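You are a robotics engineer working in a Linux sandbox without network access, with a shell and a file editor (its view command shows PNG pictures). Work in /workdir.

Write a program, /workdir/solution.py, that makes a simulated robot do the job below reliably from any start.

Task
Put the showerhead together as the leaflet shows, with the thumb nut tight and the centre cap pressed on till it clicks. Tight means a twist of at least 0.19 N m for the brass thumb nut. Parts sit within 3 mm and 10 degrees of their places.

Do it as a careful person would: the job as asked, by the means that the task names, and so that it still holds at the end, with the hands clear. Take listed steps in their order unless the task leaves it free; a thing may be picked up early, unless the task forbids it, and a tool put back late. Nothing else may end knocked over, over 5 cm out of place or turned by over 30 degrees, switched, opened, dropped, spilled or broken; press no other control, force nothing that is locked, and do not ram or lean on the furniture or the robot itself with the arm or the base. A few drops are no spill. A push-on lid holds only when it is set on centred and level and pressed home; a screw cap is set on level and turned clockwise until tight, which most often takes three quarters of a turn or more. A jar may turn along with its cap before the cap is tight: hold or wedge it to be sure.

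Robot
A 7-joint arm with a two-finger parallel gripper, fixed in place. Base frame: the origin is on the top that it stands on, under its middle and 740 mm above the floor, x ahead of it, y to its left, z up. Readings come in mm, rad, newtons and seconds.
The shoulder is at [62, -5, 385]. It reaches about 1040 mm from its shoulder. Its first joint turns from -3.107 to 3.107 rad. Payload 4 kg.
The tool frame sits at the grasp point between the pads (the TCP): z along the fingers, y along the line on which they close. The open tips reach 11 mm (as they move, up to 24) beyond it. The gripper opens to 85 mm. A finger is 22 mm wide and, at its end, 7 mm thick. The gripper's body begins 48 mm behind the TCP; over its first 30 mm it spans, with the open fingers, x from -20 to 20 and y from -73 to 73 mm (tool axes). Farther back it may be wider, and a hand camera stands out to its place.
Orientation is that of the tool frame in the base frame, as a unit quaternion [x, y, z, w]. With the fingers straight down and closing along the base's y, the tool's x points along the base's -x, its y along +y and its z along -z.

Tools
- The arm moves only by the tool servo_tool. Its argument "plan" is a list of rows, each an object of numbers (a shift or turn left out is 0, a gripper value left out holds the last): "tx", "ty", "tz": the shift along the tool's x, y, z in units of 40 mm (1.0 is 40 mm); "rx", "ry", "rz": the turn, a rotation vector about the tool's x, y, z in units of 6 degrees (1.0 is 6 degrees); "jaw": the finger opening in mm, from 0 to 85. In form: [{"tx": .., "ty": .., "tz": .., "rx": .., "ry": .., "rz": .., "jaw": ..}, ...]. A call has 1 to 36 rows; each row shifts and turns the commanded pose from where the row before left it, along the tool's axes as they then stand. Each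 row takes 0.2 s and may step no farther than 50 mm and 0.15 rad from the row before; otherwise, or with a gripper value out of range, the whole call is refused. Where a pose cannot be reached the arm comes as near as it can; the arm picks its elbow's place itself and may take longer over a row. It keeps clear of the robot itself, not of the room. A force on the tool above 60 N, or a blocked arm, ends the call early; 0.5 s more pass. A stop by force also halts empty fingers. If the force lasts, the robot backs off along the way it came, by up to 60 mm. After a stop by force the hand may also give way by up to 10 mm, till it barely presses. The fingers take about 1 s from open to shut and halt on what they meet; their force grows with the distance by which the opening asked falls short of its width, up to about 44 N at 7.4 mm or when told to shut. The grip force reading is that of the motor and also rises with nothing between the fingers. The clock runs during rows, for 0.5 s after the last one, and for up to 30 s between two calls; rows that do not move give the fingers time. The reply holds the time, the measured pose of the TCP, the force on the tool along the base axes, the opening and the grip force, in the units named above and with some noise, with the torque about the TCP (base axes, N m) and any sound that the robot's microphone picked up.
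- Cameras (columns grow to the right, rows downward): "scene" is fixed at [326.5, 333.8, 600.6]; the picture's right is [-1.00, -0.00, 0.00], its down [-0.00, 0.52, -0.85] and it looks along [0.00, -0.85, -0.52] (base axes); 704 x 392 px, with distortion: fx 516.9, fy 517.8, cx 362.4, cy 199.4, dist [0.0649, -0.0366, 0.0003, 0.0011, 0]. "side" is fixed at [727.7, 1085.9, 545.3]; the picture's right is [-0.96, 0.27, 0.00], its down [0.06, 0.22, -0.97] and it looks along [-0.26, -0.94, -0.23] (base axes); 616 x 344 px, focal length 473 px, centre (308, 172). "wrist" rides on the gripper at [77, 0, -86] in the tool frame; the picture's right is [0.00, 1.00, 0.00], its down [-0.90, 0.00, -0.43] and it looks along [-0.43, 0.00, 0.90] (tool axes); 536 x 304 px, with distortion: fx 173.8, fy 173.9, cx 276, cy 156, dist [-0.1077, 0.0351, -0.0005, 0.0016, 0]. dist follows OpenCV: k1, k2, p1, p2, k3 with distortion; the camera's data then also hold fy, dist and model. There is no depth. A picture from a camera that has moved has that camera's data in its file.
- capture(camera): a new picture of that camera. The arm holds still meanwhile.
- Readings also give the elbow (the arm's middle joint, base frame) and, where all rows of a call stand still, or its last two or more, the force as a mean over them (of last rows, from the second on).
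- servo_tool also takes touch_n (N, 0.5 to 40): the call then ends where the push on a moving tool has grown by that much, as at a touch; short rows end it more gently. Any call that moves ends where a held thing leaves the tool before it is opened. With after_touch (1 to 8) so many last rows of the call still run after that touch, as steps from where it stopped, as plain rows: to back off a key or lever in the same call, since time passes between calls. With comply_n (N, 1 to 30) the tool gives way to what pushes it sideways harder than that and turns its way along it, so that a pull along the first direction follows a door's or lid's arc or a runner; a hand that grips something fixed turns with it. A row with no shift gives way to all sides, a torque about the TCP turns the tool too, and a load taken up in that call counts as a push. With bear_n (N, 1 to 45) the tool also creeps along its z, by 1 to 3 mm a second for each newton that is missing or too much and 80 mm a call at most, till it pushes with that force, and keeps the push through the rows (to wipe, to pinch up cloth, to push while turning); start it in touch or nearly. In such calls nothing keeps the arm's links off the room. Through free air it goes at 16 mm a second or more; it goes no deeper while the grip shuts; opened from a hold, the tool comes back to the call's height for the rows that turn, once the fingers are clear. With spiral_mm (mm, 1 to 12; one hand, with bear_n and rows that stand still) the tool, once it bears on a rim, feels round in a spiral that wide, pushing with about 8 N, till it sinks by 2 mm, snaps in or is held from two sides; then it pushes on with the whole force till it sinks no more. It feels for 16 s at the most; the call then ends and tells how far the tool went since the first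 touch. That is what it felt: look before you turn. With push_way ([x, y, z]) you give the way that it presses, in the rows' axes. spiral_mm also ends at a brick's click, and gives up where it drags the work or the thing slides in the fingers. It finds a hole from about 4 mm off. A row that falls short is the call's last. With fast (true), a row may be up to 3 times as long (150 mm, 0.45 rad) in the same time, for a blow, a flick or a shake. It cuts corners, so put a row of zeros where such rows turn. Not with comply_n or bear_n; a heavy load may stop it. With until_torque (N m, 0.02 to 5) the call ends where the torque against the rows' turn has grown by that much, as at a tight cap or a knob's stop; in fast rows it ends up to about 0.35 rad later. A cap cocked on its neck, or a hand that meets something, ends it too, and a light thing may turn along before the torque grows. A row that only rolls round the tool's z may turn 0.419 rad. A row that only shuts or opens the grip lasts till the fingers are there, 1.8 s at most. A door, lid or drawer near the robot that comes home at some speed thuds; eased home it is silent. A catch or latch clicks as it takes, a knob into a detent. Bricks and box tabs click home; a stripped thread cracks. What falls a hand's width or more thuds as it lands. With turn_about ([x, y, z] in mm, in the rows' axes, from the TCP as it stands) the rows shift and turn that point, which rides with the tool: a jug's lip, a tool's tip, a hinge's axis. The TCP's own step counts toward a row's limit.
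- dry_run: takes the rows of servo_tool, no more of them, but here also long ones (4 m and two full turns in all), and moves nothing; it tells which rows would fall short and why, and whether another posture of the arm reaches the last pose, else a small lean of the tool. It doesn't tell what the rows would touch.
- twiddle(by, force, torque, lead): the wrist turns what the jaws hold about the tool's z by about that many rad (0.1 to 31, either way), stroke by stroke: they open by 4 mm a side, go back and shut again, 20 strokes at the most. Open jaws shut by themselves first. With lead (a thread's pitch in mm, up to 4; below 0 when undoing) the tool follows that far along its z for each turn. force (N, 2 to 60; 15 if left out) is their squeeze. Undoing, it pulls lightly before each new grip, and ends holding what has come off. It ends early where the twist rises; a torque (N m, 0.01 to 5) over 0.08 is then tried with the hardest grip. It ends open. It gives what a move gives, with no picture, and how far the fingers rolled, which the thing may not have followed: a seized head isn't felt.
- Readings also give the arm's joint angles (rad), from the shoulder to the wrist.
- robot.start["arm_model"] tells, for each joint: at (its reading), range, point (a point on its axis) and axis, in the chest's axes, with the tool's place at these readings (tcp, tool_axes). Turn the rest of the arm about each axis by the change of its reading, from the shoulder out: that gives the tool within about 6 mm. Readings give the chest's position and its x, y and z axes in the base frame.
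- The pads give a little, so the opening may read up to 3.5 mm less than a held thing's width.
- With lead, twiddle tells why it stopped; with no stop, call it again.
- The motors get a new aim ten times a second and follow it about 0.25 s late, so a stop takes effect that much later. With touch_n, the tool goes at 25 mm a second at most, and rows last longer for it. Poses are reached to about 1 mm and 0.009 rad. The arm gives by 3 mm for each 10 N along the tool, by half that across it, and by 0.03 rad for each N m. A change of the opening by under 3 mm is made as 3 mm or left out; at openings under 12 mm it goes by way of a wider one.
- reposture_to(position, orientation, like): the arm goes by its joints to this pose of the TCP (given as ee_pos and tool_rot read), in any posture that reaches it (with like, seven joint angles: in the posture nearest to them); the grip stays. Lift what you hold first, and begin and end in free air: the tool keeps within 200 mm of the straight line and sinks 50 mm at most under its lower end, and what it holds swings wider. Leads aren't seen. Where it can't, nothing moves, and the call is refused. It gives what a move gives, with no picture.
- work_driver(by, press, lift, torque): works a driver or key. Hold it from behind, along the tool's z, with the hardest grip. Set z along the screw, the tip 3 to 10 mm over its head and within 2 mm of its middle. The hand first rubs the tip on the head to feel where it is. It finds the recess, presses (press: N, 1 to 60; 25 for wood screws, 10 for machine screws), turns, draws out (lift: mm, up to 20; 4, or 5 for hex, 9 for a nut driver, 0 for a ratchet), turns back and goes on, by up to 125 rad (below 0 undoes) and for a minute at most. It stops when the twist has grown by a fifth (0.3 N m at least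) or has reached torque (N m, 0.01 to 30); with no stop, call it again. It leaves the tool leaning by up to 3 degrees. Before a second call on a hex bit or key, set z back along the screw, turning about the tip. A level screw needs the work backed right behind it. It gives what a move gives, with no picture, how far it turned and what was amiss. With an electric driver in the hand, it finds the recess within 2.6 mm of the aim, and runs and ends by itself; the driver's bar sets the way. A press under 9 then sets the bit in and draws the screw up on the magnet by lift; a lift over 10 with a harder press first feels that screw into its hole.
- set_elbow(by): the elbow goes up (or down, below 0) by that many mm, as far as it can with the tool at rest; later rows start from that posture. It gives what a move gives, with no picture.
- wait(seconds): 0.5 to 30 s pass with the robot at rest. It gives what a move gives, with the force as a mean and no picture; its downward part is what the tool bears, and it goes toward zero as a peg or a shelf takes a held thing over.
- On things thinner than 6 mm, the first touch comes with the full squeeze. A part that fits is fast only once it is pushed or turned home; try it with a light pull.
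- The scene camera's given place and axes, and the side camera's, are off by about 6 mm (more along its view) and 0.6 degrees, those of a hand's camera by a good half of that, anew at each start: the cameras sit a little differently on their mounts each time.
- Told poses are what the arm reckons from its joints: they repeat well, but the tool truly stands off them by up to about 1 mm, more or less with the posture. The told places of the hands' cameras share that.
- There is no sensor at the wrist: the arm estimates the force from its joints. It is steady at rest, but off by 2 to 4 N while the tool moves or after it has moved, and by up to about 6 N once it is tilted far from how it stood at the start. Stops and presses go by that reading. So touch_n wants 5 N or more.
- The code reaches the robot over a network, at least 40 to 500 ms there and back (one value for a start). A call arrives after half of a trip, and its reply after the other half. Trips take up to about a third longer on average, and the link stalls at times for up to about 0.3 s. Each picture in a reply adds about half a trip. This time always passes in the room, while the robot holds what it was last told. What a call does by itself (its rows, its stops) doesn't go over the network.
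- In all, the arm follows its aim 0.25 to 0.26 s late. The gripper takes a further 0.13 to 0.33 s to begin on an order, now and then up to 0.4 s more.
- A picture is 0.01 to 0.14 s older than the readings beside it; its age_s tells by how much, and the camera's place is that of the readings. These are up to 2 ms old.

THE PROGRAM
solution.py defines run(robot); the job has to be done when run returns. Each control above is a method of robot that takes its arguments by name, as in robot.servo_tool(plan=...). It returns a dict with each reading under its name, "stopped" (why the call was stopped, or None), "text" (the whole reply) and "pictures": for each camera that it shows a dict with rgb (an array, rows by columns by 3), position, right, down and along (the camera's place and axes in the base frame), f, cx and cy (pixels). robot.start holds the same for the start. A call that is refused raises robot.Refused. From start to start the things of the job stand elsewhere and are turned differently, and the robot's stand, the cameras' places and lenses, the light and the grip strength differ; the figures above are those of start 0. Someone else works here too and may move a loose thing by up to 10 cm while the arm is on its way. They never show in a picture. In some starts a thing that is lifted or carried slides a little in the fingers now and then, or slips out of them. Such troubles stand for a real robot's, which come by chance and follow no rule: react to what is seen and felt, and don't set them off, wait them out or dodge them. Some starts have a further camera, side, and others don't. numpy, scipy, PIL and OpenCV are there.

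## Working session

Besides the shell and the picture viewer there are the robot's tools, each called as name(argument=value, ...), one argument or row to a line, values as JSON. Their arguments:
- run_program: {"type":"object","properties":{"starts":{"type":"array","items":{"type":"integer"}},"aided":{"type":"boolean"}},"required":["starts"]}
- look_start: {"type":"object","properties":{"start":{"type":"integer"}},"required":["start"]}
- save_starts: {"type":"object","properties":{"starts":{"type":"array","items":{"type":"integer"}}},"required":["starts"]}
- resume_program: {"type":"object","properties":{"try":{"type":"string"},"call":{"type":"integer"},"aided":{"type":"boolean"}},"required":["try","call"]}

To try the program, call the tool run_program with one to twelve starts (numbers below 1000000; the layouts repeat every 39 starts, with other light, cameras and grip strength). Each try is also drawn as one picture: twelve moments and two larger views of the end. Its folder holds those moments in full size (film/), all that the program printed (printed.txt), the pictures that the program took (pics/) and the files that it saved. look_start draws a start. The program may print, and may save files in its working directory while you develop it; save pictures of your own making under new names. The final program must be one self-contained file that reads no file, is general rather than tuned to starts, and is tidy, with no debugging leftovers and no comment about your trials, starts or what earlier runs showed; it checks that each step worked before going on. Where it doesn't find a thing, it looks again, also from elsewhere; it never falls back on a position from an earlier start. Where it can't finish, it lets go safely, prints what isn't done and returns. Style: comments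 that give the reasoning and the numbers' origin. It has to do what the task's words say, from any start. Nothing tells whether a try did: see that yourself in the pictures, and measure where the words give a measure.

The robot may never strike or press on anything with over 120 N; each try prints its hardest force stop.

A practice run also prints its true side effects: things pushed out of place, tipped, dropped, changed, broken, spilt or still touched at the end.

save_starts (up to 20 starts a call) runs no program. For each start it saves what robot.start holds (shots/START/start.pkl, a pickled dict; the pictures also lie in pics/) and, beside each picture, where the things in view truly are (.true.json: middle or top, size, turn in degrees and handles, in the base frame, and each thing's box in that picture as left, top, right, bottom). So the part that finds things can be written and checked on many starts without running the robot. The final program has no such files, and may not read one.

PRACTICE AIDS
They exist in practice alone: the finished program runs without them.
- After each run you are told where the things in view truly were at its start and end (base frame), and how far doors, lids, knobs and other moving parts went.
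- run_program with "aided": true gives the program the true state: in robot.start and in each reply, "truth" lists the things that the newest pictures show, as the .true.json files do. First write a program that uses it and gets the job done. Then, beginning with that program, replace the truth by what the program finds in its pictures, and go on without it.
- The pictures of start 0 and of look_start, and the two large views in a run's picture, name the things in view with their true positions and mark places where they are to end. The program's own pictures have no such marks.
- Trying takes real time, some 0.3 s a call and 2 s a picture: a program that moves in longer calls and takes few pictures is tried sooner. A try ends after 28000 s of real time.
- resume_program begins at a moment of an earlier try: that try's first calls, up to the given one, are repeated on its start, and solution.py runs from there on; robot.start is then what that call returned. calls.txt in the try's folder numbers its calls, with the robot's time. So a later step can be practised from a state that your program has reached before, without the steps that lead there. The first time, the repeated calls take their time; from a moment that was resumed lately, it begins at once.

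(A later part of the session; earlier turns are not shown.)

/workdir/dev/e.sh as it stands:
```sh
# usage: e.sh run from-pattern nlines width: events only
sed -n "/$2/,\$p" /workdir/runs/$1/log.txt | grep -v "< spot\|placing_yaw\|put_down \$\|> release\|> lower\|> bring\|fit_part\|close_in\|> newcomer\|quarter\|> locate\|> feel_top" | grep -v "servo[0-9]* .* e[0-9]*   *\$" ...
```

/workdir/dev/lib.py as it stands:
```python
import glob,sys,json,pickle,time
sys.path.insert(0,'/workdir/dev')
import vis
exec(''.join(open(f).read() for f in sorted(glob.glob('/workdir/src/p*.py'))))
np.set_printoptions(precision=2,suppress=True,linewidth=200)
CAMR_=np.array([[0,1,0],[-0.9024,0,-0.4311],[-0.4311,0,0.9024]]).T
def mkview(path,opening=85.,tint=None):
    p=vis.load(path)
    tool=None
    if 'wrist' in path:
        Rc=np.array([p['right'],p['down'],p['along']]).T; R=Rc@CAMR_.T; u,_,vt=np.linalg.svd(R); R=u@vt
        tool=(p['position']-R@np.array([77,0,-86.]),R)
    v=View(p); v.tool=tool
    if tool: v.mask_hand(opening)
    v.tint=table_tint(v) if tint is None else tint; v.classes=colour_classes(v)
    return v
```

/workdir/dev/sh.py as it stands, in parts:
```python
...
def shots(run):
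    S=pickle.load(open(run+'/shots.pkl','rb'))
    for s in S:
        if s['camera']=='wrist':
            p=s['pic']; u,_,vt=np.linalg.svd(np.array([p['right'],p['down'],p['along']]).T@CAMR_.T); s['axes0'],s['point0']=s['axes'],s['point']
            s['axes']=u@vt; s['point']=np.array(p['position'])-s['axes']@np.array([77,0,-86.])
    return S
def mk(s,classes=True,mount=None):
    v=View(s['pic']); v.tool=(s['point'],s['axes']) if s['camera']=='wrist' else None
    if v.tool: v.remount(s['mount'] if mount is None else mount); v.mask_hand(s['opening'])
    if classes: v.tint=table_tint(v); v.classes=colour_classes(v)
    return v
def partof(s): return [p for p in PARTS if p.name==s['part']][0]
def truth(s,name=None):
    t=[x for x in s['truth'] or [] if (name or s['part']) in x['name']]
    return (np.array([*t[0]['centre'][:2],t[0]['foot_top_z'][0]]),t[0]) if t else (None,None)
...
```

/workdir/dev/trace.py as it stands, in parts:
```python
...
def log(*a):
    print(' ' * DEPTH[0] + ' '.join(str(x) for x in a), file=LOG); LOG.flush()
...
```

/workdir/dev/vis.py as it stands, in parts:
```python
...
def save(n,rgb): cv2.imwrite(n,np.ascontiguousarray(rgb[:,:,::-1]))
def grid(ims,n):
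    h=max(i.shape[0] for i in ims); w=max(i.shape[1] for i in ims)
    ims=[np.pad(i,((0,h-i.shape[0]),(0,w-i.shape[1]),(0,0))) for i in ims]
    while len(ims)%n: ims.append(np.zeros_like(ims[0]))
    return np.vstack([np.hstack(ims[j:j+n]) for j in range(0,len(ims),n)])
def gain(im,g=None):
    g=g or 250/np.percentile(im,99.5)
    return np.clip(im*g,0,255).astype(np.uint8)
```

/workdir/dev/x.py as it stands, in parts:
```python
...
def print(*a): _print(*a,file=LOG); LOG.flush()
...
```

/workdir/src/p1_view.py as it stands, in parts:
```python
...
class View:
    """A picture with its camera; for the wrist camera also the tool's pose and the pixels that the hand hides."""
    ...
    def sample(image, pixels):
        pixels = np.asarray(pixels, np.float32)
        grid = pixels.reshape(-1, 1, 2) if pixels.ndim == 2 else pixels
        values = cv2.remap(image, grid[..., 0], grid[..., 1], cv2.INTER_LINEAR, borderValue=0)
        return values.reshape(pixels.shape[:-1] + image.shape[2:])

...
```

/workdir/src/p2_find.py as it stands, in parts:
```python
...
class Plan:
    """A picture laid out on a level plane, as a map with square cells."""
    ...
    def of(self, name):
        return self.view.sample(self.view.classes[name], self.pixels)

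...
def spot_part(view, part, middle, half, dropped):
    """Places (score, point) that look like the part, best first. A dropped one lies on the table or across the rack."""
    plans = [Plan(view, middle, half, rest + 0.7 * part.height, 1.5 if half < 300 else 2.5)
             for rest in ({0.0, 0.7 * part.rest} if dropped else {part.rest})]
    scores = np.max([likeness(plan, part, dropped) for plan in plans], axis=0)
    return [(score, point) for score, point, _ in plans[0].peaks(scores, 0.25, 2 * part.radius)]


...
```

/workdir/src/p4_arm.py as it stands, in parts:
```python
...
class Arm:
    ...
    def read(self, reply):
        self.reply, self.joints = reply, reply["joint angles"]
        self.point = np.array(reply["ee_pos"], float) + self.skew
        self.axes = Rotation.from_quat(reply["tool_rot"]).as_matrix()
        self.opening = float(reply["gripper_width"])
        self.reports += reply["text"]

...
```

run_program(
  starts=[12,13,32,24],
  aided=true,
)

```text
start 12: the program ran to its end; ended at 1017 s after 627 calls; force stops 0; side effects: none; picture: runs/048_start12/film.png
truly, at the start (base frame, mm): green flow limiter middle [458.0, -166.0, 10.0], turned -135.0 degrees; black seal middle [698.0, -200.0, 20.0], turned 152.0 degrees; orange rotor middle [669.0, -87.0, 5.0], turned -75.0 degrees; white spray chamber middle [590.0, -324.0, 11.0], turned -167.0 degrees; blue nozzle mat middle [767.0, -236.0, 25.0], turned 172.0 degrees; chrome face plate middle [836.0, -272.0, 22.0], turned 137.0 degrees; brass thumb nut middle [275.0, -405.0, 5.0], turned 37.0 degrees; white centre cap middle [391.0, -374.0, 7.0], turned 18.0 degrees; oak peg board middle [767.0, -236.0, 13.0], turned 152.0 degrees; leaflet middle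 [627.0, -545.0, 133.0], turned 178.0 degrees
truly, at the end (base frame, mm): green flow limiter middle [458.0, -166.0, 10.0], turned -135.0 degrees; black seal middle [202.0, -314.0, 4.0], turned -159.0 degrees; orange rotor middle [669.0, -87.0, 5.0], turned -75.0 degrees; white spray chamber middle [590.0, -324.0, 11.0], turned -167.0 degrees; blue nozzle mat middle [201.0, -311.0, 13.0], turned -41.0 degrees; chrome face plate middle [-39.0, -400.0, 2.0], turned 127.0 degrees; brass thumb nut middle [275.0, -405.0, 5.0], turned 37.0 degrees; white centre cap middle [391.0, -374.0, 7.0], turned 18.0 degrees; oak peg board middle [781.0, -246.0, 13.0], turned 151.0 degrees; leaflet middle [627.0, -545.0, 133.0], turned 178.0 degrees
seal 0 grips 1 inhand [ 1.  -0.4 -0.2] tilt 0 w 38.4
seal 1 grips 10 inhand [ 0.9 -0.2  0.4] tilt 2 w 38.4
seal 2 grips 2 inhand [-1.9  0.7  4.9] tilt 5 w 38.4
seal 3 grips 2 inhand [ 0.4 -0.1  1.9] tilt 4 w 38.8
 mat 0 grips 1 inhand [ 1.3  1.1 -0.2] tilt 1 w 58.0
 mat 1 grips 5 inhand [ 0.7 -0.7 -0.1] tilt 0 w 27.6
 mat 2 grips 3 inhand [ 1.2 -0.1  0.3] tilt 1 w 27.6
 mat 3 grips 3 inhand [ 1.6 -1.   0.3] tilt 0 w 26.4
late 0 grips 1 inhand [0.9 1.  0.3] tilt 0 w 57.6
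late 1 grips 2 inhand [-8.2  1.6 10.2] tilt 19 w 57.2
late 2 grips 3 inhand [ 0.6  0.  -0.2] tilt 0 w 57.2
late 3 grips 3 inhand [ 0.6 -0.1  0.4] tilt 0 w 56.8

start 13: the program ran to its end; ended at 2806 s after 1518 calls; force stops 0; side effects: none; picture: runs/048_start13/film.png
truly, at the start (base frame, mm): green flow limiter middle [737.0, 129.0, 10.0], turned -39.0 degrees; black seal middle [383.0, 323.0, 20.0], turned -14.0 degrees; orange rotor middle [457.0, 229.0, 5.0], turned -60.0 degrees; white spray chamber middle [823.0, 408.0, 11.0], turned -22.0 degrees; blue nozzle mat middle [307.0, 342.0, 25.0], turned 6.0 degrees; chrome face plate middle [231.0, 361.0, 22.0], turned -29.0 degrees; brass thumb nut middle [566.0, 393.0, 5.0], turned -119.0 degrees; white centre cap middle [666.0, 168.0, 7.0], turned 131.0 degrees
truly, at the end (base frame, mm): 
seal 0 grips 1 inhand [-0.2  0.1  0. ] tilt 2 w 39.2
seal 1 grips 3 inhand [0.9 1.4 0.7] tilt 2 w 38.0
seal 2 grips 2 inhand [-0.7 -2.1  1. ] tilt 1 w 38.8
seal 3 grips 3 inhand [ 0.5  0.5 -0.4] tilt 2 w 39.2
 mat 0 grips 1 inhand [ 0.1 -0.1 -0.4] tilt 0 w 58.0
TROUBLE the nozzle mat could not be fitted
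late 0 grips 3 UNSEEN
late 1 grips 2 UNSEEN
late 2 grips 2 UNSEEN
late 3 grips 2 UNSEEN

start 32: the program ran to its end; ended at 972 s after 635 calls; force stops 0; side effects: none; picture: runs/048_start32/film.png
truly, at the start (base frame, mm): green flow limiter middle [298.0, -352.0, 10.0], turned 150.0 degrees; black seal middle [254.0, -693.0, 20.0], turned 156.0 degrees; orange rotor middle [380.0, -452.0, 5.0], turned -53.0 degrees; white spray chamber middle [118.0, -427.0, 11.0], turned -146.0 degrees; blue nozzle mat middle [325.0, -725.0, 25.0], turned 176.0 degrees; chrome face plate middle [396.0, -757.0, 22.0], turned 141.0 degrees; brass thumb nut middle [65.0, -334.0, 5.0], turned 51.0 degrees; white centre cap middle [194.0, -449.0, 7.0], turned 91.0 degrees; leaflet middle [43.0, -760.0, 133.0], turned 141.0 degrees; kitchen roll middle [-431.0, -432.0, 115.0], turned 135.0 degrees
truly, at the end (base frame, mm): green flow limiter middle [298.0, -352.0, 10.0], turned 150.0 degrees; black seal middle [302.0, -684.0, 15.0], turned 133.0 degrees; orange rotor middle [380.0, -452.0, 5.0], turned -53.0 degrees; white spray chamber middle [118.0, -427.0, 11.0], turned -146.0 degrees; blue nozzle mat middle [-101.0, -311.0, 5.0], turned -143.0 degrees; chrome face plate middle [-69.0, -431.0, 2.0], turned 32.0 degrees; brass thumb nut middle [65.0, -334.0, 5.0], turned 51.0 degrees; white centre cap middle [194.0, -449.0, 7.0], turned 91.0 degrees; oak peg board middle [332.0, -735.0, 13.0], turned 153.0 degrees; leaflet middle [43.0, -760.0, 133.0], turned 141.0 degrees
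seal 0 grips 1 inhand [ 0.2 -1.  -0.1] tilt 2 w 40.0
seal 1 grips 4 inhand [ 0.2 -0.7 -0.4] tilt 179 w 39.0
TROUBLE the seal was not found
 mat 0 grips 1 inhand [ 0.7 -0.7  0.3] tilt 1 w 57.3
 mat 1 grips 5 inhand [ 0.4 -0.1  0.1] tilt 0 w 31.7
 mat 2 grips 3 inhand [ 1.2 -0.1  0.1] tilt 0 w 32.0
 mat 3 grips 5 inhand [0.5 0.4 0.3] tilt 0 w 31.7
late 0 grips 1 inhand [ 0.6 -0.6 -0.2] tilt 1 w 57.9
late 1 grips 3 inhand [-0.5 -0.5  0.3] tilt 0 w 57.9
late 2 grips 2 inhand [ 0.3 -1.5  2.2] tilt 9 w 57.0
late 3 grips 7 inhand [1.  0.3 0. ] tilt 0 w 57.6

start 24: the program ran to its end; ended at 817 s after 517 calls; force stops 0; side effects: none; picture: runs/048_start24/film.png
truly, at the start (base frame, mm): green flow limiter middle [274.0, 441.0, 10.0], turned 43.0 degrees; black seal middle [400.0, 422.0, 20.0], turned -92.0 degrees; orange rotor middle [355.0, 739.0, 5.0], turned 118.0 degrees; white spray chamber middle [265.0, 157.0, 11.0], turned 78.0 degrees; blue nozzle mat middle [403.0, 500.0, 25.0], turned -72.0 degrees; chrome face plate middle [405.0, 578.0, 22.0], turned -107.0 degrees; brass thumb nut middle [204.0, 440.0, 5.0], turned -126.0 degrees; white centre cap middle [152.0, 380.0, 7.0], turned -89.0 degrees; leaflet middle [573.0, 310.0, 133.0], turned -86.0 degrees; oak peg board middle [403.0, 500.0, 13.0], turned -92.0 degrees
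truly, at the end (base frame, mm): green flow limiter middle [274.0, 441.0, 10.0], turned 43.0 degrees; black seal middle [361.0, 427.0, 17.0], turned -123.0 degrees; orange rotor middle [355.0, 739.0, 5.0], turned 118.0 degrees; white spray chamber middle [265.0, 157.0, 11.0], turned 78.0 degrees; blue nozzle mat middle [407.0, -129.0, 5.0], turned -180.0 degrees; chrome face plate middle [326.0, 612.0, 28.0], turned 145.0 degrees; brass thumb nut middle [204.0, 440.0, 5.0], turned -126.0 degrees; white centre cap middle [152.0, 380.0, 7.0], turned -89.0 degrees; oak peg board middle [384.0, 520.0, 13.0], turned -93.0 degrees; leaflet middle [573.0, 310.0, 133.0], turned -86.0 degrees
seal 0 grips 1 inhand [ 1.2 -0.3  0.1] tilt 1 w 39.2
TROUBLE the seal was not found
 mat 0 grips 1 inhand [ 0.5 -1.5  0.4] tilt 1 w 57.7
 mat 1 grips 2 inhand [ 1.7 -0.6 -0.1] tilt 5 w 37.2
 mat 2 grips 10 inhand [ 0.3 -1.2 -0.1] tilt 0 w 28.3
 mat 3 grips 4 inhand [ 2.1  1.3 -0.3] tilt 1 w 28.3
late 0 grips 1 inhand [ 0.1 -0.7  0.2] tilt 0 w 57.7
TROUBLE the face plate was not found
```

```bash
cd /workdir; python3 - <<'E'
import re
for r,pat in (('13','nozzle mat'),('32','seal'),('24','seal'),('24','face plate')):
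    L=open(f'/workdir/runs/048_start{r}/log.txt').read().split('\n')
    e=[i for i,l in enumerate(L) if l.startswith('!  fit') and 'Done' not in l and pat in l][0]
    d=[i for i,l in enumerate(L[:e]) if 'DROP' in l][-1]
    print('==',r,pat); n=0
    for l in L[d:e]:
        t=re.sub(r' +',' ',l.strip())
        if re.match(r'(DROP|< locate|< spot|! fetch|! grip|< close_in|< fit_part|! set_d|! put_d)',t) or 'shot' in t and ('truth' in t):
            if 'shot' in t:
                key=t.split('truth')[1]
                if key==globals().get('last'): continue
                last=key
            if t=='< spot []': continue
            print('  ',t[:135]); n+=1
            if n>(24 if r=='13' else 9): break
E
```

```text
== 13 nozzle mat
   DROP nozzle mat [287.97 309.69 119.67]
   #194 shot45 wrist truth [340. 282. -5.] yaw 120.0 tilt 164
   < spot [[0.99,[341.47 280.69 2.8 ]]]
   < spot [[1.00,[339.97 282.19 2.8 ]]]
   < close_in [view,1.00,[339.97 282.19 2.8 ]]
   < fit_part Fit([342.43 282.67 0. ],0.52,0.13)
   < fit_part Fit([340.21 280.69 20. ],0.46,0.23)
   < locate [[339.97 282.19 2. ],None,[view,view]]
   ! fetch Miss('the nozzle mat had fallen over')
   #217 shot49 wrist truth [410. 106. 8.] yaw -30.0 tilt 180
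   < spot [[1.00,[407.83 106.44 2.8 ]]]
   < spot [[1.00,[410.83 106.44 2.8 ]]]
   < close_in [view,1.00,[410.83 106.44 2.8 ]]
   < fit_part Fit([413.42 105.93 0. ],0.36,0.29)
   < locate [[410.83 106.44 2. ],None,[view,view]]
   ! fetch Miss('the nozzle mat had fallen over')
   #237 shot52 wrist truth [409. 108. 8.] yaw -83.0 tilt 180
   < spot [[1.00,[406.69 108.49 2.8 ]]]
   < spot [[1.00,[409.69 108.49 2.8 ]]]
   < close_in [view,1.00,[409.69 108.49 2.8 ]]
   < fit_part Fit([408.98 107.17 0. ],0.36,0.28)
   < locate [[409.69 108.49 2. ],None,[view,view]]
   ! fetch Miss('the nozzle mat had fallen over')
   #258 shot55 wrist truth [409. 110. 8.] yaw -103.0 tilt 180
   < spot [[1.00,[405.66 110.73 2.8 ]]]
== 32 seal
   DROP seal [ 288.21 -683.32 119.56]
   #107 shot22 wrist truth [ 286. -684. 7.] yaw 156.0 tilt 169
   < spot [[0.48,[ 284.71 -683.82 5.6 ]]]
   < close_in [None,0.00,[ 284.71 -683.82 5.6 ]]
   < spot [[0.26,[ 242.5 -702.5 5.6]]]
   < spot [[0.41,[ 250. -690. 5.6]]]
   < spot [[0.91,[ 252.5 -692.5 5.6]]]
   < spot [[0.45,[-100. -430. 5.6]]]
   < spot [[0.50,[ 270. -690. 5.6]],[0.26,[ 405. -767.5 5.6]]]
   < spot [[0.49,[ 284.5 -684. 5.6]]]
== 24 seal
   DROP seal [384.65 410.99 119.92]
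   #41 shot12 wrist truth [381. 408. 8.] yaw -123.0 tilt 11
   < spot [[0.51,[382.65 407.49 5.6 ]]]
   < close_in [None,0.00,[382.65 407.49 5.6 ]]
   < spot [[0.87,[402.5 417.5 5.6]]]
   < spot [[0.89,[405. 425. 5.6]]]
   < spot [[0.27,[407.5 450. 5.6]]]
   < spot [[0.93,[405. 420. 5.6]]]
   < spot [[0.52,[400. 417.5 5.6]]]
   < spot [[0.72,[382.5 405. 5.6]]]
== 24 face plate
   DROP face plate [396.15 590. 119.74]
   #405 shot95 wrist truth [364. 589. 8.] yaw -152.0 tilt 0
   < spot [[1.00,[362.65 583.5 2.8 ]],[0.40,[146.65 376.5 2.8 ]]]
   < spot [[1.00,[362.65 585. 2.8 ]]]
   < close_in [view,1.00,[362.65 585. 2.8 ]]
   < fit_part Fit([365.48 588.65 0. ],0.44,0.49)
   < fit_part Fit([364.4 586.33 20. ],0.41,0.32)
   < locate [[362.65 585. 2. ],None,[view,view]]
   ! grip Miss('the face plate is not between the fingers')
   ! fetch Miss('the face plate is not between the fingers')
```

View /workdir/runs/048_start13/film.png

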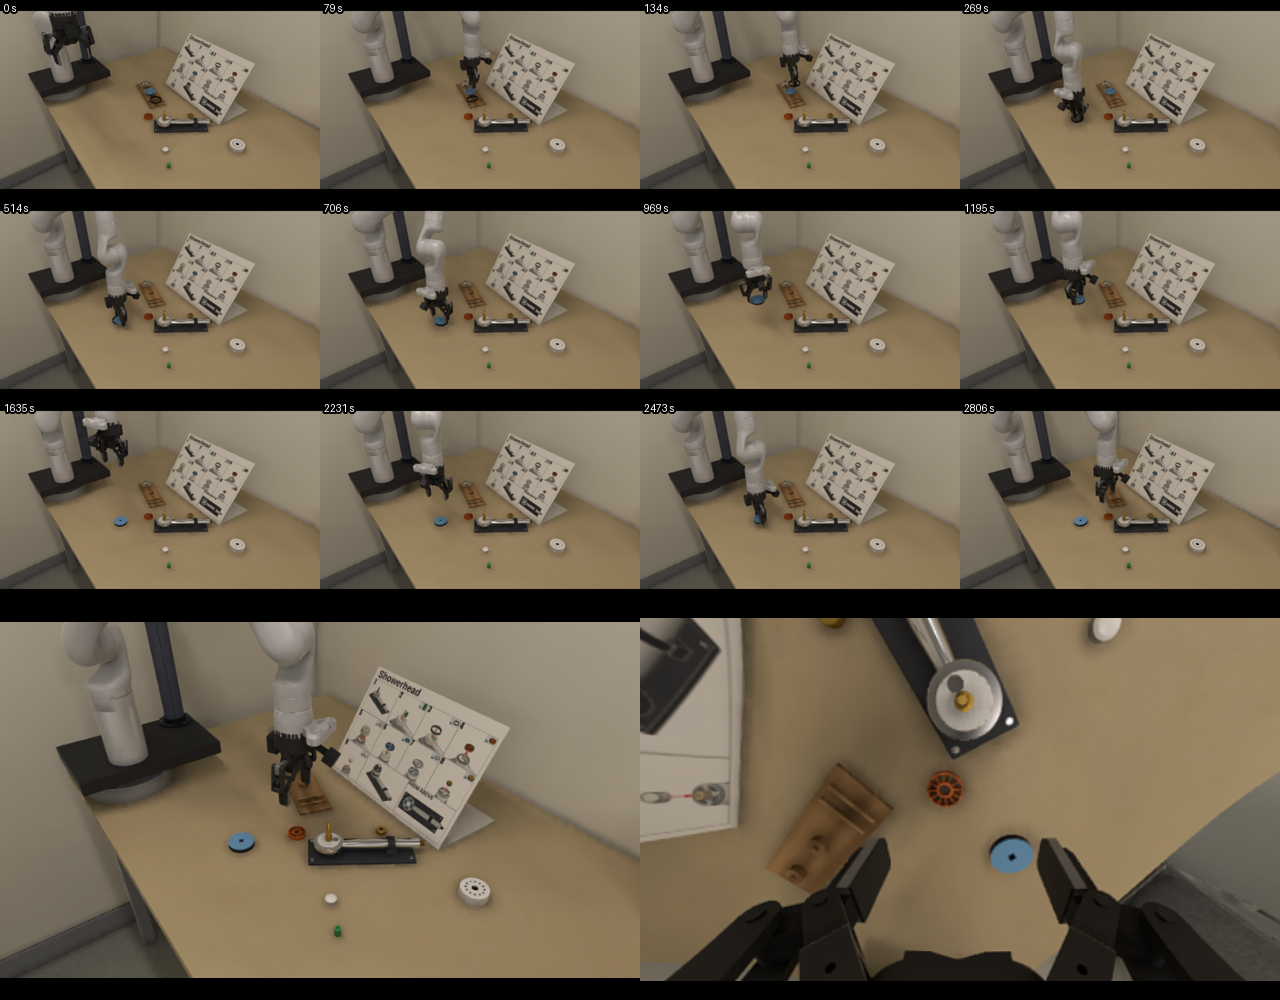

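```bash
cd /workdir; cat > dev/t48.py <<'E'
exec(open('/workdir/dev/sh.py').read())
ims=[]
for run,k0,name in (('048_start32',22,'seal'),('048_start24',12,'seal'),('048_start24',95,'face plate')):
    S=shots('/workdir/runs/'+run); n=0
    for k in range(k0,len(S)):
        s=S[k]
        if s['part']!=name or s['stack'][-1]!='close_in': continue
        f,t=truth(s)
        if f is None: continue
        c=np.array(t['centre'],float); v=mk(s); p=partof(s)
        plan=Plan(v,c,50,c[2],0.5)
        print(run,k,c,t['tilt'],spot_part(v,p,c,100,True)[:1])
        ims+=[vis.gain(View.sample(v.rgb,plan.pixels)),np.uint8(np.dstack([plan.of(p.colour)*255,plan.of('ground')*120,plan.of('slate')*255]))]
        n+=1
        if n>=(1 if name=='seal' else 4): break
vis.save('/workdir/dev/o.png',vis.grid(ims,6))
E
python3 dev/t48.py; sh dev/e.sh 048_start24 "DROP face" 30 150 | grep -v "seems\|clear_body"
```

```text
048_start32 25 [ 286. -684.   16.] 169 []
048_start24 15 [381. 408.  18.] 11 []
048_start24 98 [364. 589.  10.] 0 [(1.0, array([363. , 585. ,   2.8]))]
048_start24 101 [340. 602.   9.] 14 [(1.0, array([339. , 596.5,   2.8]))]
048_start24 104 [326. 612.  28.] 90 []
048_start24 105 [326. 612.  28.] 90 []
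 DROP face plate [396.15 590. 119.74]
 #405 shot95 wrist truth [364. 589. 8.] yaw -152.0 tilt 0
 #407 shot96 wrist truth [364. 589. 8.] yaw -152.0 tilt 0
 > fetch face plate 
 #409 shot97 wrist truth [364. 589. 8.] yaw -152.0 tilt 0
 #411 shot98 wrist truth [364. 589. 8.] yaw -152.0 tilt 0
 < locate [[362.65 585. 2. ],None,[view,view]]
 > set_right face plate [362.65 585. 2. ] None [view,view] 
 < choose_grip P([362.65 585. 20.34],65,0)
 > grip face plate [362.65 585. 0. ] P([362.65 585. 20.34],65,0) {'clear': 60.0}
 #417 t654 servo13 [363.45 585.5 34.64] w 71.7 g 0.5 T8 ["row 13: touch] 
 ! grip Miss('the face plate is not between the fingers')
 ! set_right Miss('the face plate is not between the fingers')
 ! fetch Miss('the face plate is not between the fingers')
 #426 shot99 wrist truth [340. 602. -3.] yaw -151.0 tilt 14
 > fetch face plate 
 #428 shot100 wrist truth [340. 602. -3.] yaw -151.0 tilt 14
 #430 shot101 wrist truth [340. 602. -3.] yaw -151.0 tilt 14
 < locate [[339.65 596.5 2. ],None,[view,view]]
 > set_right face plate [339.65 596.5 2. ] None [view,view] 
 < choose_grip P([339.65 596.5 20.34],145,0)
 > grip face plate [339.65 596.5 0. ] P([339.65 596.5 20.34],145,0) {'clear': 60.0}
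 #434 t680 servo12 [340.35 597.1 22.64] w 71.1 g 0.5 T8 
 #436 t684 servo3 [341.45 600.5 31.24] w 3.9 g 36.8 ['row 3: the held thing left the tool; c=m'] /workdir/dev/vis.py:36: RuntimeWarning: divide by zero encountered in scalar divide
  g=g or 250/np.percentile(im,99.5)
/workdir/dev/vis.py:37: RuntimeWarning: invalid value encountered in multiply
  return np.clip(im*g,0,255).astype(np.uint8)
/workdir/dev/vis.py:37: RuntimeWarning: invalid value encountered in cast
  return np.clip(im*g,0,255).astype(np.uint8)
```

View /workdir/dev/o.png

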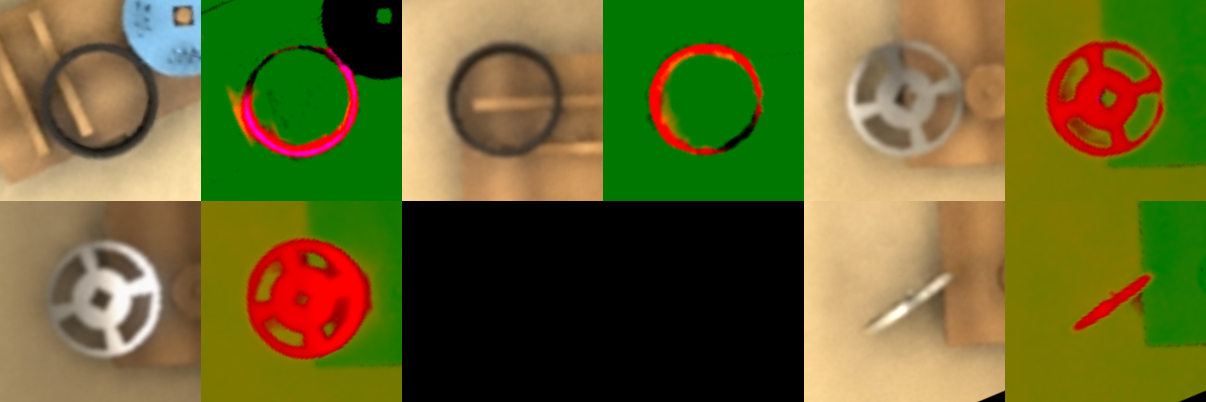

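```bash
cd /workdir && wc -l src/*.py && cat src/p1_view.py src/p2_find.py
```

```text
  103 src/p1_view.py
  175 src/p2_find.py
  105 src/p3_fit.py
  197 src/p3b_models.py
  211 src/p4_arm.py
  189 src/p5_plan.py
  515 src/p6_job.py
 1495 total
import math
from collections import defaultdict, namedtuple
from contextlib import suppress

import cv2
import numpy as np
from scipy.optimize import least_squares
from scipy.spatial.transform import Rotation

UP = np.array([0.0, 0.0, 1.0])
rad = math.radians


class Trouble(Exception):
    """A step that cannot be done."""


class Miss(Trouble):
    """An attempt that failed and may be made again."""


def heading(angle):
    return np.array([math.cos(angle), math.sin(angle), 0.0])


def turn(vector):
    return Rotation.from_rotvec(vector).as_matrix()


def wrap(angle, period=2 * math.pi):
    return (angle + period / 2) % period - period / 2


def at_height(point, z):
    return np.array([point[0], point[1], z], float)


def tip_reach(opening):
    """How far the finger tips stand beyond the TCP: they swing on 57 mm links, 11 mm when open, 24 when shut."""
    return math.sqrt(57.1 ** 2 - (opening / 2 - 5.4) ** 2) - 32.7


def box_corners(xs, ys, zs):
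    return np.array([[x, y, z] for x in xs for y in ys for z in zs], float)


class View:
    """A picture with its camera; for the wrist camera also the tool's pose and the pixels that the hand hides."""

    def __init__(self, picture):
        self.rgb = np.asarray(picture["rgb"], np.float32)
        self.focal = np.array([picture["f"], picture.get("fy", picture["f"])], float)
        self.centre = np.array([picture["cx"], picture["cy"]], float)
        self.dist = np.array(picture.get("dist", np.zeros(5)), float)
        self.told_position = np.array(picture["position"], float)
        u, _, vt = np.linalg.svd(np.array([picture["right"], picture["down"], picture["along"]], float).T)
        self.told_axes = u @ vt
        self.remount(np.zeros(6))
        self.free = np.ones(self.rgb.shape[:2], np.float32)
        self.tool, self.pose, self.tint, self.classes = None, None, None, None

    def remount(self, mount):
        """Correct the told camera by a shift (mm) and a turn (rad), both in the camera's own axes."""
        self.position = self.told_position + self.told_axes @ mount[:3]
        self.axes = self.told_axes @ turn(mount[3:])

    def project(self, points):
        c = (np.asarray(points, float) - self.position) @ self.axes
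        depth = np.maximum(c[..., 2], 1e-3)
        x, y = c[..., 0] / depth, c[..., 1] / depth
        k1, k2, p1, p2, k3 = self.dist
        r2 = x * x + y * y
        # The lens polynomial folds back outside the picture, so it is frozen there.
        q = np.minimum(r2, 4.0 if self.tool else 1.0)
        gain = 1 + q * (k1 + q * (k2 + q * k3))
        x, y = np.clip(x, -5, 5), np.clip(y, -5, 5)
        xd = x * gain + 2 * p1 * x * y + p2 * (q + 2 * x * x)
        yd = y * gain + p1 * (q + 2 * y * y) + 2 * p2 * x * y
        return np.stack([xd, yd], -1) * self.focal + self.centre

    def mask_hand(self, opening):
        """Mark what pads, links and palm cover, from boxes a little larger than they are."""
        origin, axes = self.tool
        half, tip = opening / 2, tip_reach(opening)
        boxes = [box_corners((-38, 38), (-42, 42), (-90, -62))]
        for side in (-1, 1):
            boxes.append(box_corners((-12, 12), (side * (half - 0.7), side * (half + 9)), (tip - 40, tip + 1)))
            boxes.append(box_corners((-15, 15), (side * (half + 5), side * (half + 18)), (tip - 40, tip - 18)))
            boxes.append(np.vstack([box_corners((-21, 21), (side * (half + 1), side * (half + 32)), (tip - 38,)),
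                                    box_corners((-21, 21), (side * 4, side * 75), (-75,))]))
        for box in boxes:
            outline = cv2.convexHull(self.project(origin + box @ axes.T).astype(np.float32))
            cv2.fillConvexPoly(self.free, np.round(outline).astype(np.int32), 0.0)

    @staticmethod
    def sample(image, pixels):
        pixels = np.asarray(pixels, np.float32)
        grid = pixels.reshape(-1, 1, 2) if pixels.ndim == 2 else pixels
        values = cv2.remap(image, grid[..., 0], grid[..., 1], cv2.INTER_LINEAR, borderValue=0)
        return values.reshape(pixels.shape[:-1] + image.shape[2:])

    def shows(self, pixels):
        return self.sample(self.free, pixels) > 0.99


# Sizes in mm, measured in close pictures and by touch.
#   rest: height of the part's foot where it is laid out;  depth: how far above that foot the finger tips end
#   seat: height of its foot in the finished showerhead;  feel: opening at which the tips come down on its top
#   (on the mat they must keep clear of the nozzles, 16 mm from the middle, or they wedge there and lift it)
#   near: so far above its seat it counts as down (the tips may land first);  slack: from so far it may be let go
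#   jaw: the opening asked for to grip it; the seal gives way from outside, but holds on to fingers spread inside it
Part = namedtuple("Part", "name colour radius height rest depth seat feel near slack jaw", defaults=[0.0])
LIMITER = Part("flow limiter", "green", 6.3, 19.0, 0.0, 7.0, 31.0, 0.0, 4.5, 5.5)
SEAL = Part("seal", "black", 29.0, 8.0, 16.0, 2.0, 35.0, 47.0, 6.2, 7.0, 38.0)
ROTOR = Part("rotor", "orange", 21.3, 10.0, 0.0, 1.5, 50.3, 24.0, 1.8, 12.0)
CHAMBER = Part("spray chamber", "white", 28.8, 21.0, 0.0, 4.0, 43.0, 30.0, 1.8, 12.0)
MAT = Part("nozzle mat", "blue", 28.7, 4.0, 20.0, -1.5, 64.0, 13.0, 3.5, 12.0)
PLATE = Part("face plate", "chrome", 28.9, 4.0, 20.0, -1.0, 68.0, 13.0, 2.5, 12.0)
NUT = Part("thumb nut", "brass", 12.2, 10.0, 0.0, 1.5, 72.0, 13.0, 1.8, 6.0)
CAP = Part("centre cap", "white", 11.8, 13.0, 0.0, 1.5, 83.2, 0.0, 2.5, 2.5)
PARTS = (LIMITER, SEAL, ROTOR, CHAMBER, MAT, PLATE, NUT, CAP)
BRIGHT = (LIMITER, ROTOR, MAT)

ARM_AXIS = np.array([60.0, 0.0, 0.0])


def log_colour(rgb):
    """Redness, blueness and lightness as logarithms: a colour cast or a dimmer lamp only adds a constant."""
    logs = np.log(rgb + 4)
    return np.stack([logs[..., 0] - logs[..., 1], logs[..., 2] - logs[..., 1], np.log(rgb.mean(-1) + 4)], -1)


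def table_tint(view):
    """Redness and blueness of the table: the warmest of the colours that cover much of the picture."""
    colour = log_colour(cv2.blur(view.rgb, (5, 5)))[view.free > 0]
    colour = colour[colour[:, 2] > 3.8]
    counts, reds, blues = np.histogram2d(colour[:, 0], colour[:, 1], 60, [(-0.15, 0.45), (-0.65, -0.05)])
    counts = cv2.GaussianBlur(counts, (0, 0), 1.5)
    i, j = np.nonzero((counts == cv2.dilate(counts, np.ones((5, 5)))) & (counts > 0.12 * counts.max()))
    best = np.argmax(reds[i] - blues[j])
    return np.array([reds[i[best]], blues[j[best]]]) + 0.005


def ramp(value, low, high):
    return np.clip((value - low) / (high - low), 0, 1).astype(np.float32)


def colour_classes(view):
    """For each material, how much each pixel looks like it (0 to 1), judged against the table's colour."""
    colour = log_colour(cv2.GaussianBlur(view.rgb, (0, 0), 0.6))
    red, blue = colour[..., 0] - view.tint[0], colour[..., 1] - view.tint[1]
    table = ramp(np.hypot(red, blue), 0.13, 0.07) * view.free
    # The table's own lightness nearby, so that shadows and dark corners of the lens drop out.
    weight = cv2.blur(table, (61, 61)) + 1e-3
    mean = (colour[..., 2] * table).sum() / max(table.sum(), 1.0)
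    light = colour[..., 2] - (cv2.blur(colour[..., 2] * table, (61, 61)) + 1e-3 * mean) / weight
    groove = cv2.morphologyEx(colour[..., 2], cv2.MORPH_BLACKHAT, np.ones((15, 15)))
    neutral = ramp(blue - red, 0.12, 0.22) * ramp(blue - red, 0.7, 0.55)
    classes = {
        "table": table * ramp(light, -0.7, -0.45),
        "green": ramp(red, -0.25, -0.5) * ramp(blue, 0.15, 0.0),
        "orange": ramp(red, 0.14, 0.26),
        "brass": ramp(blue, -0.22, -0.36) * ramp(red, 0.38, 0.28) * ramp(red, -0.15, 0.0),
        "blue": ramp(blue - red, 0.5, 0.7) * ramp(light, -1.0, -0.7),
        "white": neutral * ramp(light, -0.1, 0.1),
        "chrome": ramp(blue - red, -0.4, 0.4) * ramp(blue - red, 0.75, 0.6),
        "dazzling": ramp(view.rgb[..., 0], 225, 245) * ramp(view.rgb[..., 1], 195, 210),
        "black": ramp(light, -0.4, -0.7) * ramp(groove, 0.15, 0.35),
        "slate": ramp(blue - red, 0.1, 0.25) * ramp(light, -0.5, -0.8),
        "oak": ramp(red, 0.05, 0.11) * ramp(red, 0.38, 0.28) * ramp(blue, -0.4, -0.28) * ramp(light, -1.5, -1.2),
    }
    classes["ground"] = np.minimum(classes["table"] + classes["oak"], 1)
    return {name: image * view.free for name, image in classes.items()}


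class Plan:
    """A picture laid out on a level plane, as a map with square cells."""

    def __init__(self, view, middle, half, z, cell):
        steps = np.arange(-half, half + 0.01, cell)
        x, y = np.meshgrid(middle[0] + steps, middle[1] + steps)
        self.points = np.stack([x, y, np.full_like(x, z)], -1)
        self.pixels = view.project(self.points)
        self.view, self.cell = view, cell
        self.seen = view.sample(view.free, self.pixels)

    def of(self, name):
        return self.view.sample(self.view.classes[name], self.pixels)

    def mean(self, image, kernel):
        """Mean over the seen cells under a kernel; it fades where under half of them are seen."""
        kernel = (kernel / kernel.sum()).astype(np.float32)
        total = cv2.filter2D(image, -1, kernel, borderType=cv2.BORDER_CONSTANT)
        return total / np.maximum(cv2.filter2D(self.seen, -1, kernel, borderType=cv2.BORDER_CONSTANT), 0.55)

    def offsets(self, half):
        steps = np.arange(-int(half / self.cell) - 1, int(half / self.cell) + 2) * self.cell
        return np.meshgrid(steps, steps)

    def ring(self, image, inner, outer):
        distance = np.hypot(*self.offsets(outer))
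        return self.mean(image, (distance >= inner) & (distance <= outer))

    def closed_ring(self, image, inner, outer):
        """The mean over a ring's weakest sixth."""
        x, y = self.offsets(outer)
        ring, sixth = (np.hypot(x, y) >= inner) & (np.hypot(x, y) <= outer), np.arctan2(y, x) // rad(60) % 6
        return np.min([self.mean(image, ring & (sixth == k)) for k in range(6)], axis=0)

    def peaks(self, score, least, apart, most=6):
        score, found = score.copy(), []
        while len(found) < most and score.max() >= least:
            index = np.unravel_index(np.argmax(score), score.shape)
            found.append((float(score[index]), self.points[index].copy(), index))
            score[np.linalg.norm(self.points - self.points[index], axis=-1) < apart] = 0
        return found


def likeness(plan, part, dropped):
    """How much each place looks like the part: its colour inside, table or rack around it.

    The surround is what tells a part from its picture on the leaflet, the nut from the post and the cap from the
    chamber. A dropped part may also lie on the cradle, and one of a bright colour anywhere."""
    own, ground, r = plan.of(part.colour), plan.of("ground"), part.radius
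    beside = plan.ring(own, r + 4, r + 10)
    if part is SEAL:
        inside = plan.closed_ring(own, r - 4, r) * ramp(plan.ring(own, 0, r - 10), 0.7, 0.4) * (1 - beside)
        inside *= 1.0 if dropped else ramp(plan.ring(ground, 0, r - 10), 0.3, 0.6)
    elif part is PLATE:
        # Chrome is dark or dazzling by turns, but its rim and hub are always greyer than the wood beside them.
        hub = plan.ring(own, 7, 14)
        inside = ramp(plan.closed_ring(own, r - 4, r) - beside, -0.12, 0.1) * ramp(hub - beside, 0.1, 0.3)
        inside *= ramp(hub - plan.ring(own, 17, 23), 0.0, 0.12) * ramp(hub, 0.5, 0.65)
    else:
        inside = plan.ring(own, 0.3 * r, 0.9 * r) * (1 - beside)
    if part is CHAMBER:
        # What is as large and as bright, but on the rack, is the plate.
        inside *= ramp(plan.ring(plan.of("oak"), 0, r + 10), 0.16, 0.08)
    if part is NUT:
        # Where it mirrors a lamp, the nut loses its colour. Its dark bore then tells it from the cap.
        dazzle = plan.of("dazzling")
        lit = plan.ring(np.maximum(dazzle, own), 6, 10) * ramp(plan.ring(dazzle, 0, 2.5), 0.5, 0.2)
        inside = np.maximum(inside, lit * ramp(plan.ring(np.maximum(dazzle, own), r + 2, r + 8), 0.5, 0.2))
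    if part is MAT and dropped:
        # Nothing else is so blue, and on its edge the mat covers only an eighth of its circle.
        inside = np.cbrt(ramp(inside, 0.04, 1.0))
    around = ramp(plan.ring(np.minimum(ground + dropped * plan.of("slate"), 1), r + 5, r + 14), 0.25, 0.7)
    if dropped and part in BRIGHT:
        around = 0.5 + around / 2
    return inside * around


def spot_part(view, part, middle, half, dropped):
    """Places (score, point) that look like the part, best first. A dropped one lies on the table or across the rack."""
    plans = [Plan(view, middle, half, rest + 0.7 * part.height, 1.5 if half < 300 else 2.5)
             for rest in ({0.0, 0.7 * part.rest} if dropped else {part.rest})]
    scores = np.max([likeness(plan, part, dropped) for plan in plans], axis=0)
    return [(score, point) for score, point, _ in plans[0].peaks(scores, 0.25, 2 * part.radius)]


def spot_body(view, middle, half):
    """Places (score, head's axis, handle's heading) of the body: a slate cradle, a bright head, a brass post."""
    plan = Plan(view, middle, half, 12.0, 5.0)
    slate, table = plan.of("slate"), plan.of("table")
    x, y = plan.offsets(230)
    # Head and post are judged at their own heights, since a slanting view shifts them far from the cradle.
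    disc, post = Plan(view, middle, half, 38.0, 5.0), Plan(view, middle, half, 60.0, 5.0)
    head = ramp(disc.ring(disc.of("slate") + disc.of("table"), 12, 30), 0.5, 0.15)
    head *= 0.4 + 0.6 * ramp(post.ring(post.of("brass"), 0, 25), 0.0, 0.04)
    best, best_yaw = np.zeros_like(slate), np.zeros_like(slate)
    for yaw in np.radians(np.arange(0, 360, 5)):
        along, across = x * math.cos(yaw) + y * math.sin(yaw), np.abs(y * math.cos(yaw) - x * math.sin(yaw))
        flanks = (along > 45) & (along < 185) & (across > 12) & (across < 38)
        outside = np.maximum(np.abs(along - 73) - 117, across - 39)
        score = plan.mean(slate, flanks) * plan.mean(table, (outside > 8) & (outside < 30)) * head
        best_yaw[score > best] = yaw
        best = np.maximum(best, score)
    return [(score, point, float(best_yaw[index])) for score, point, index in plan.peaks(best, 0.15, 100)]
```

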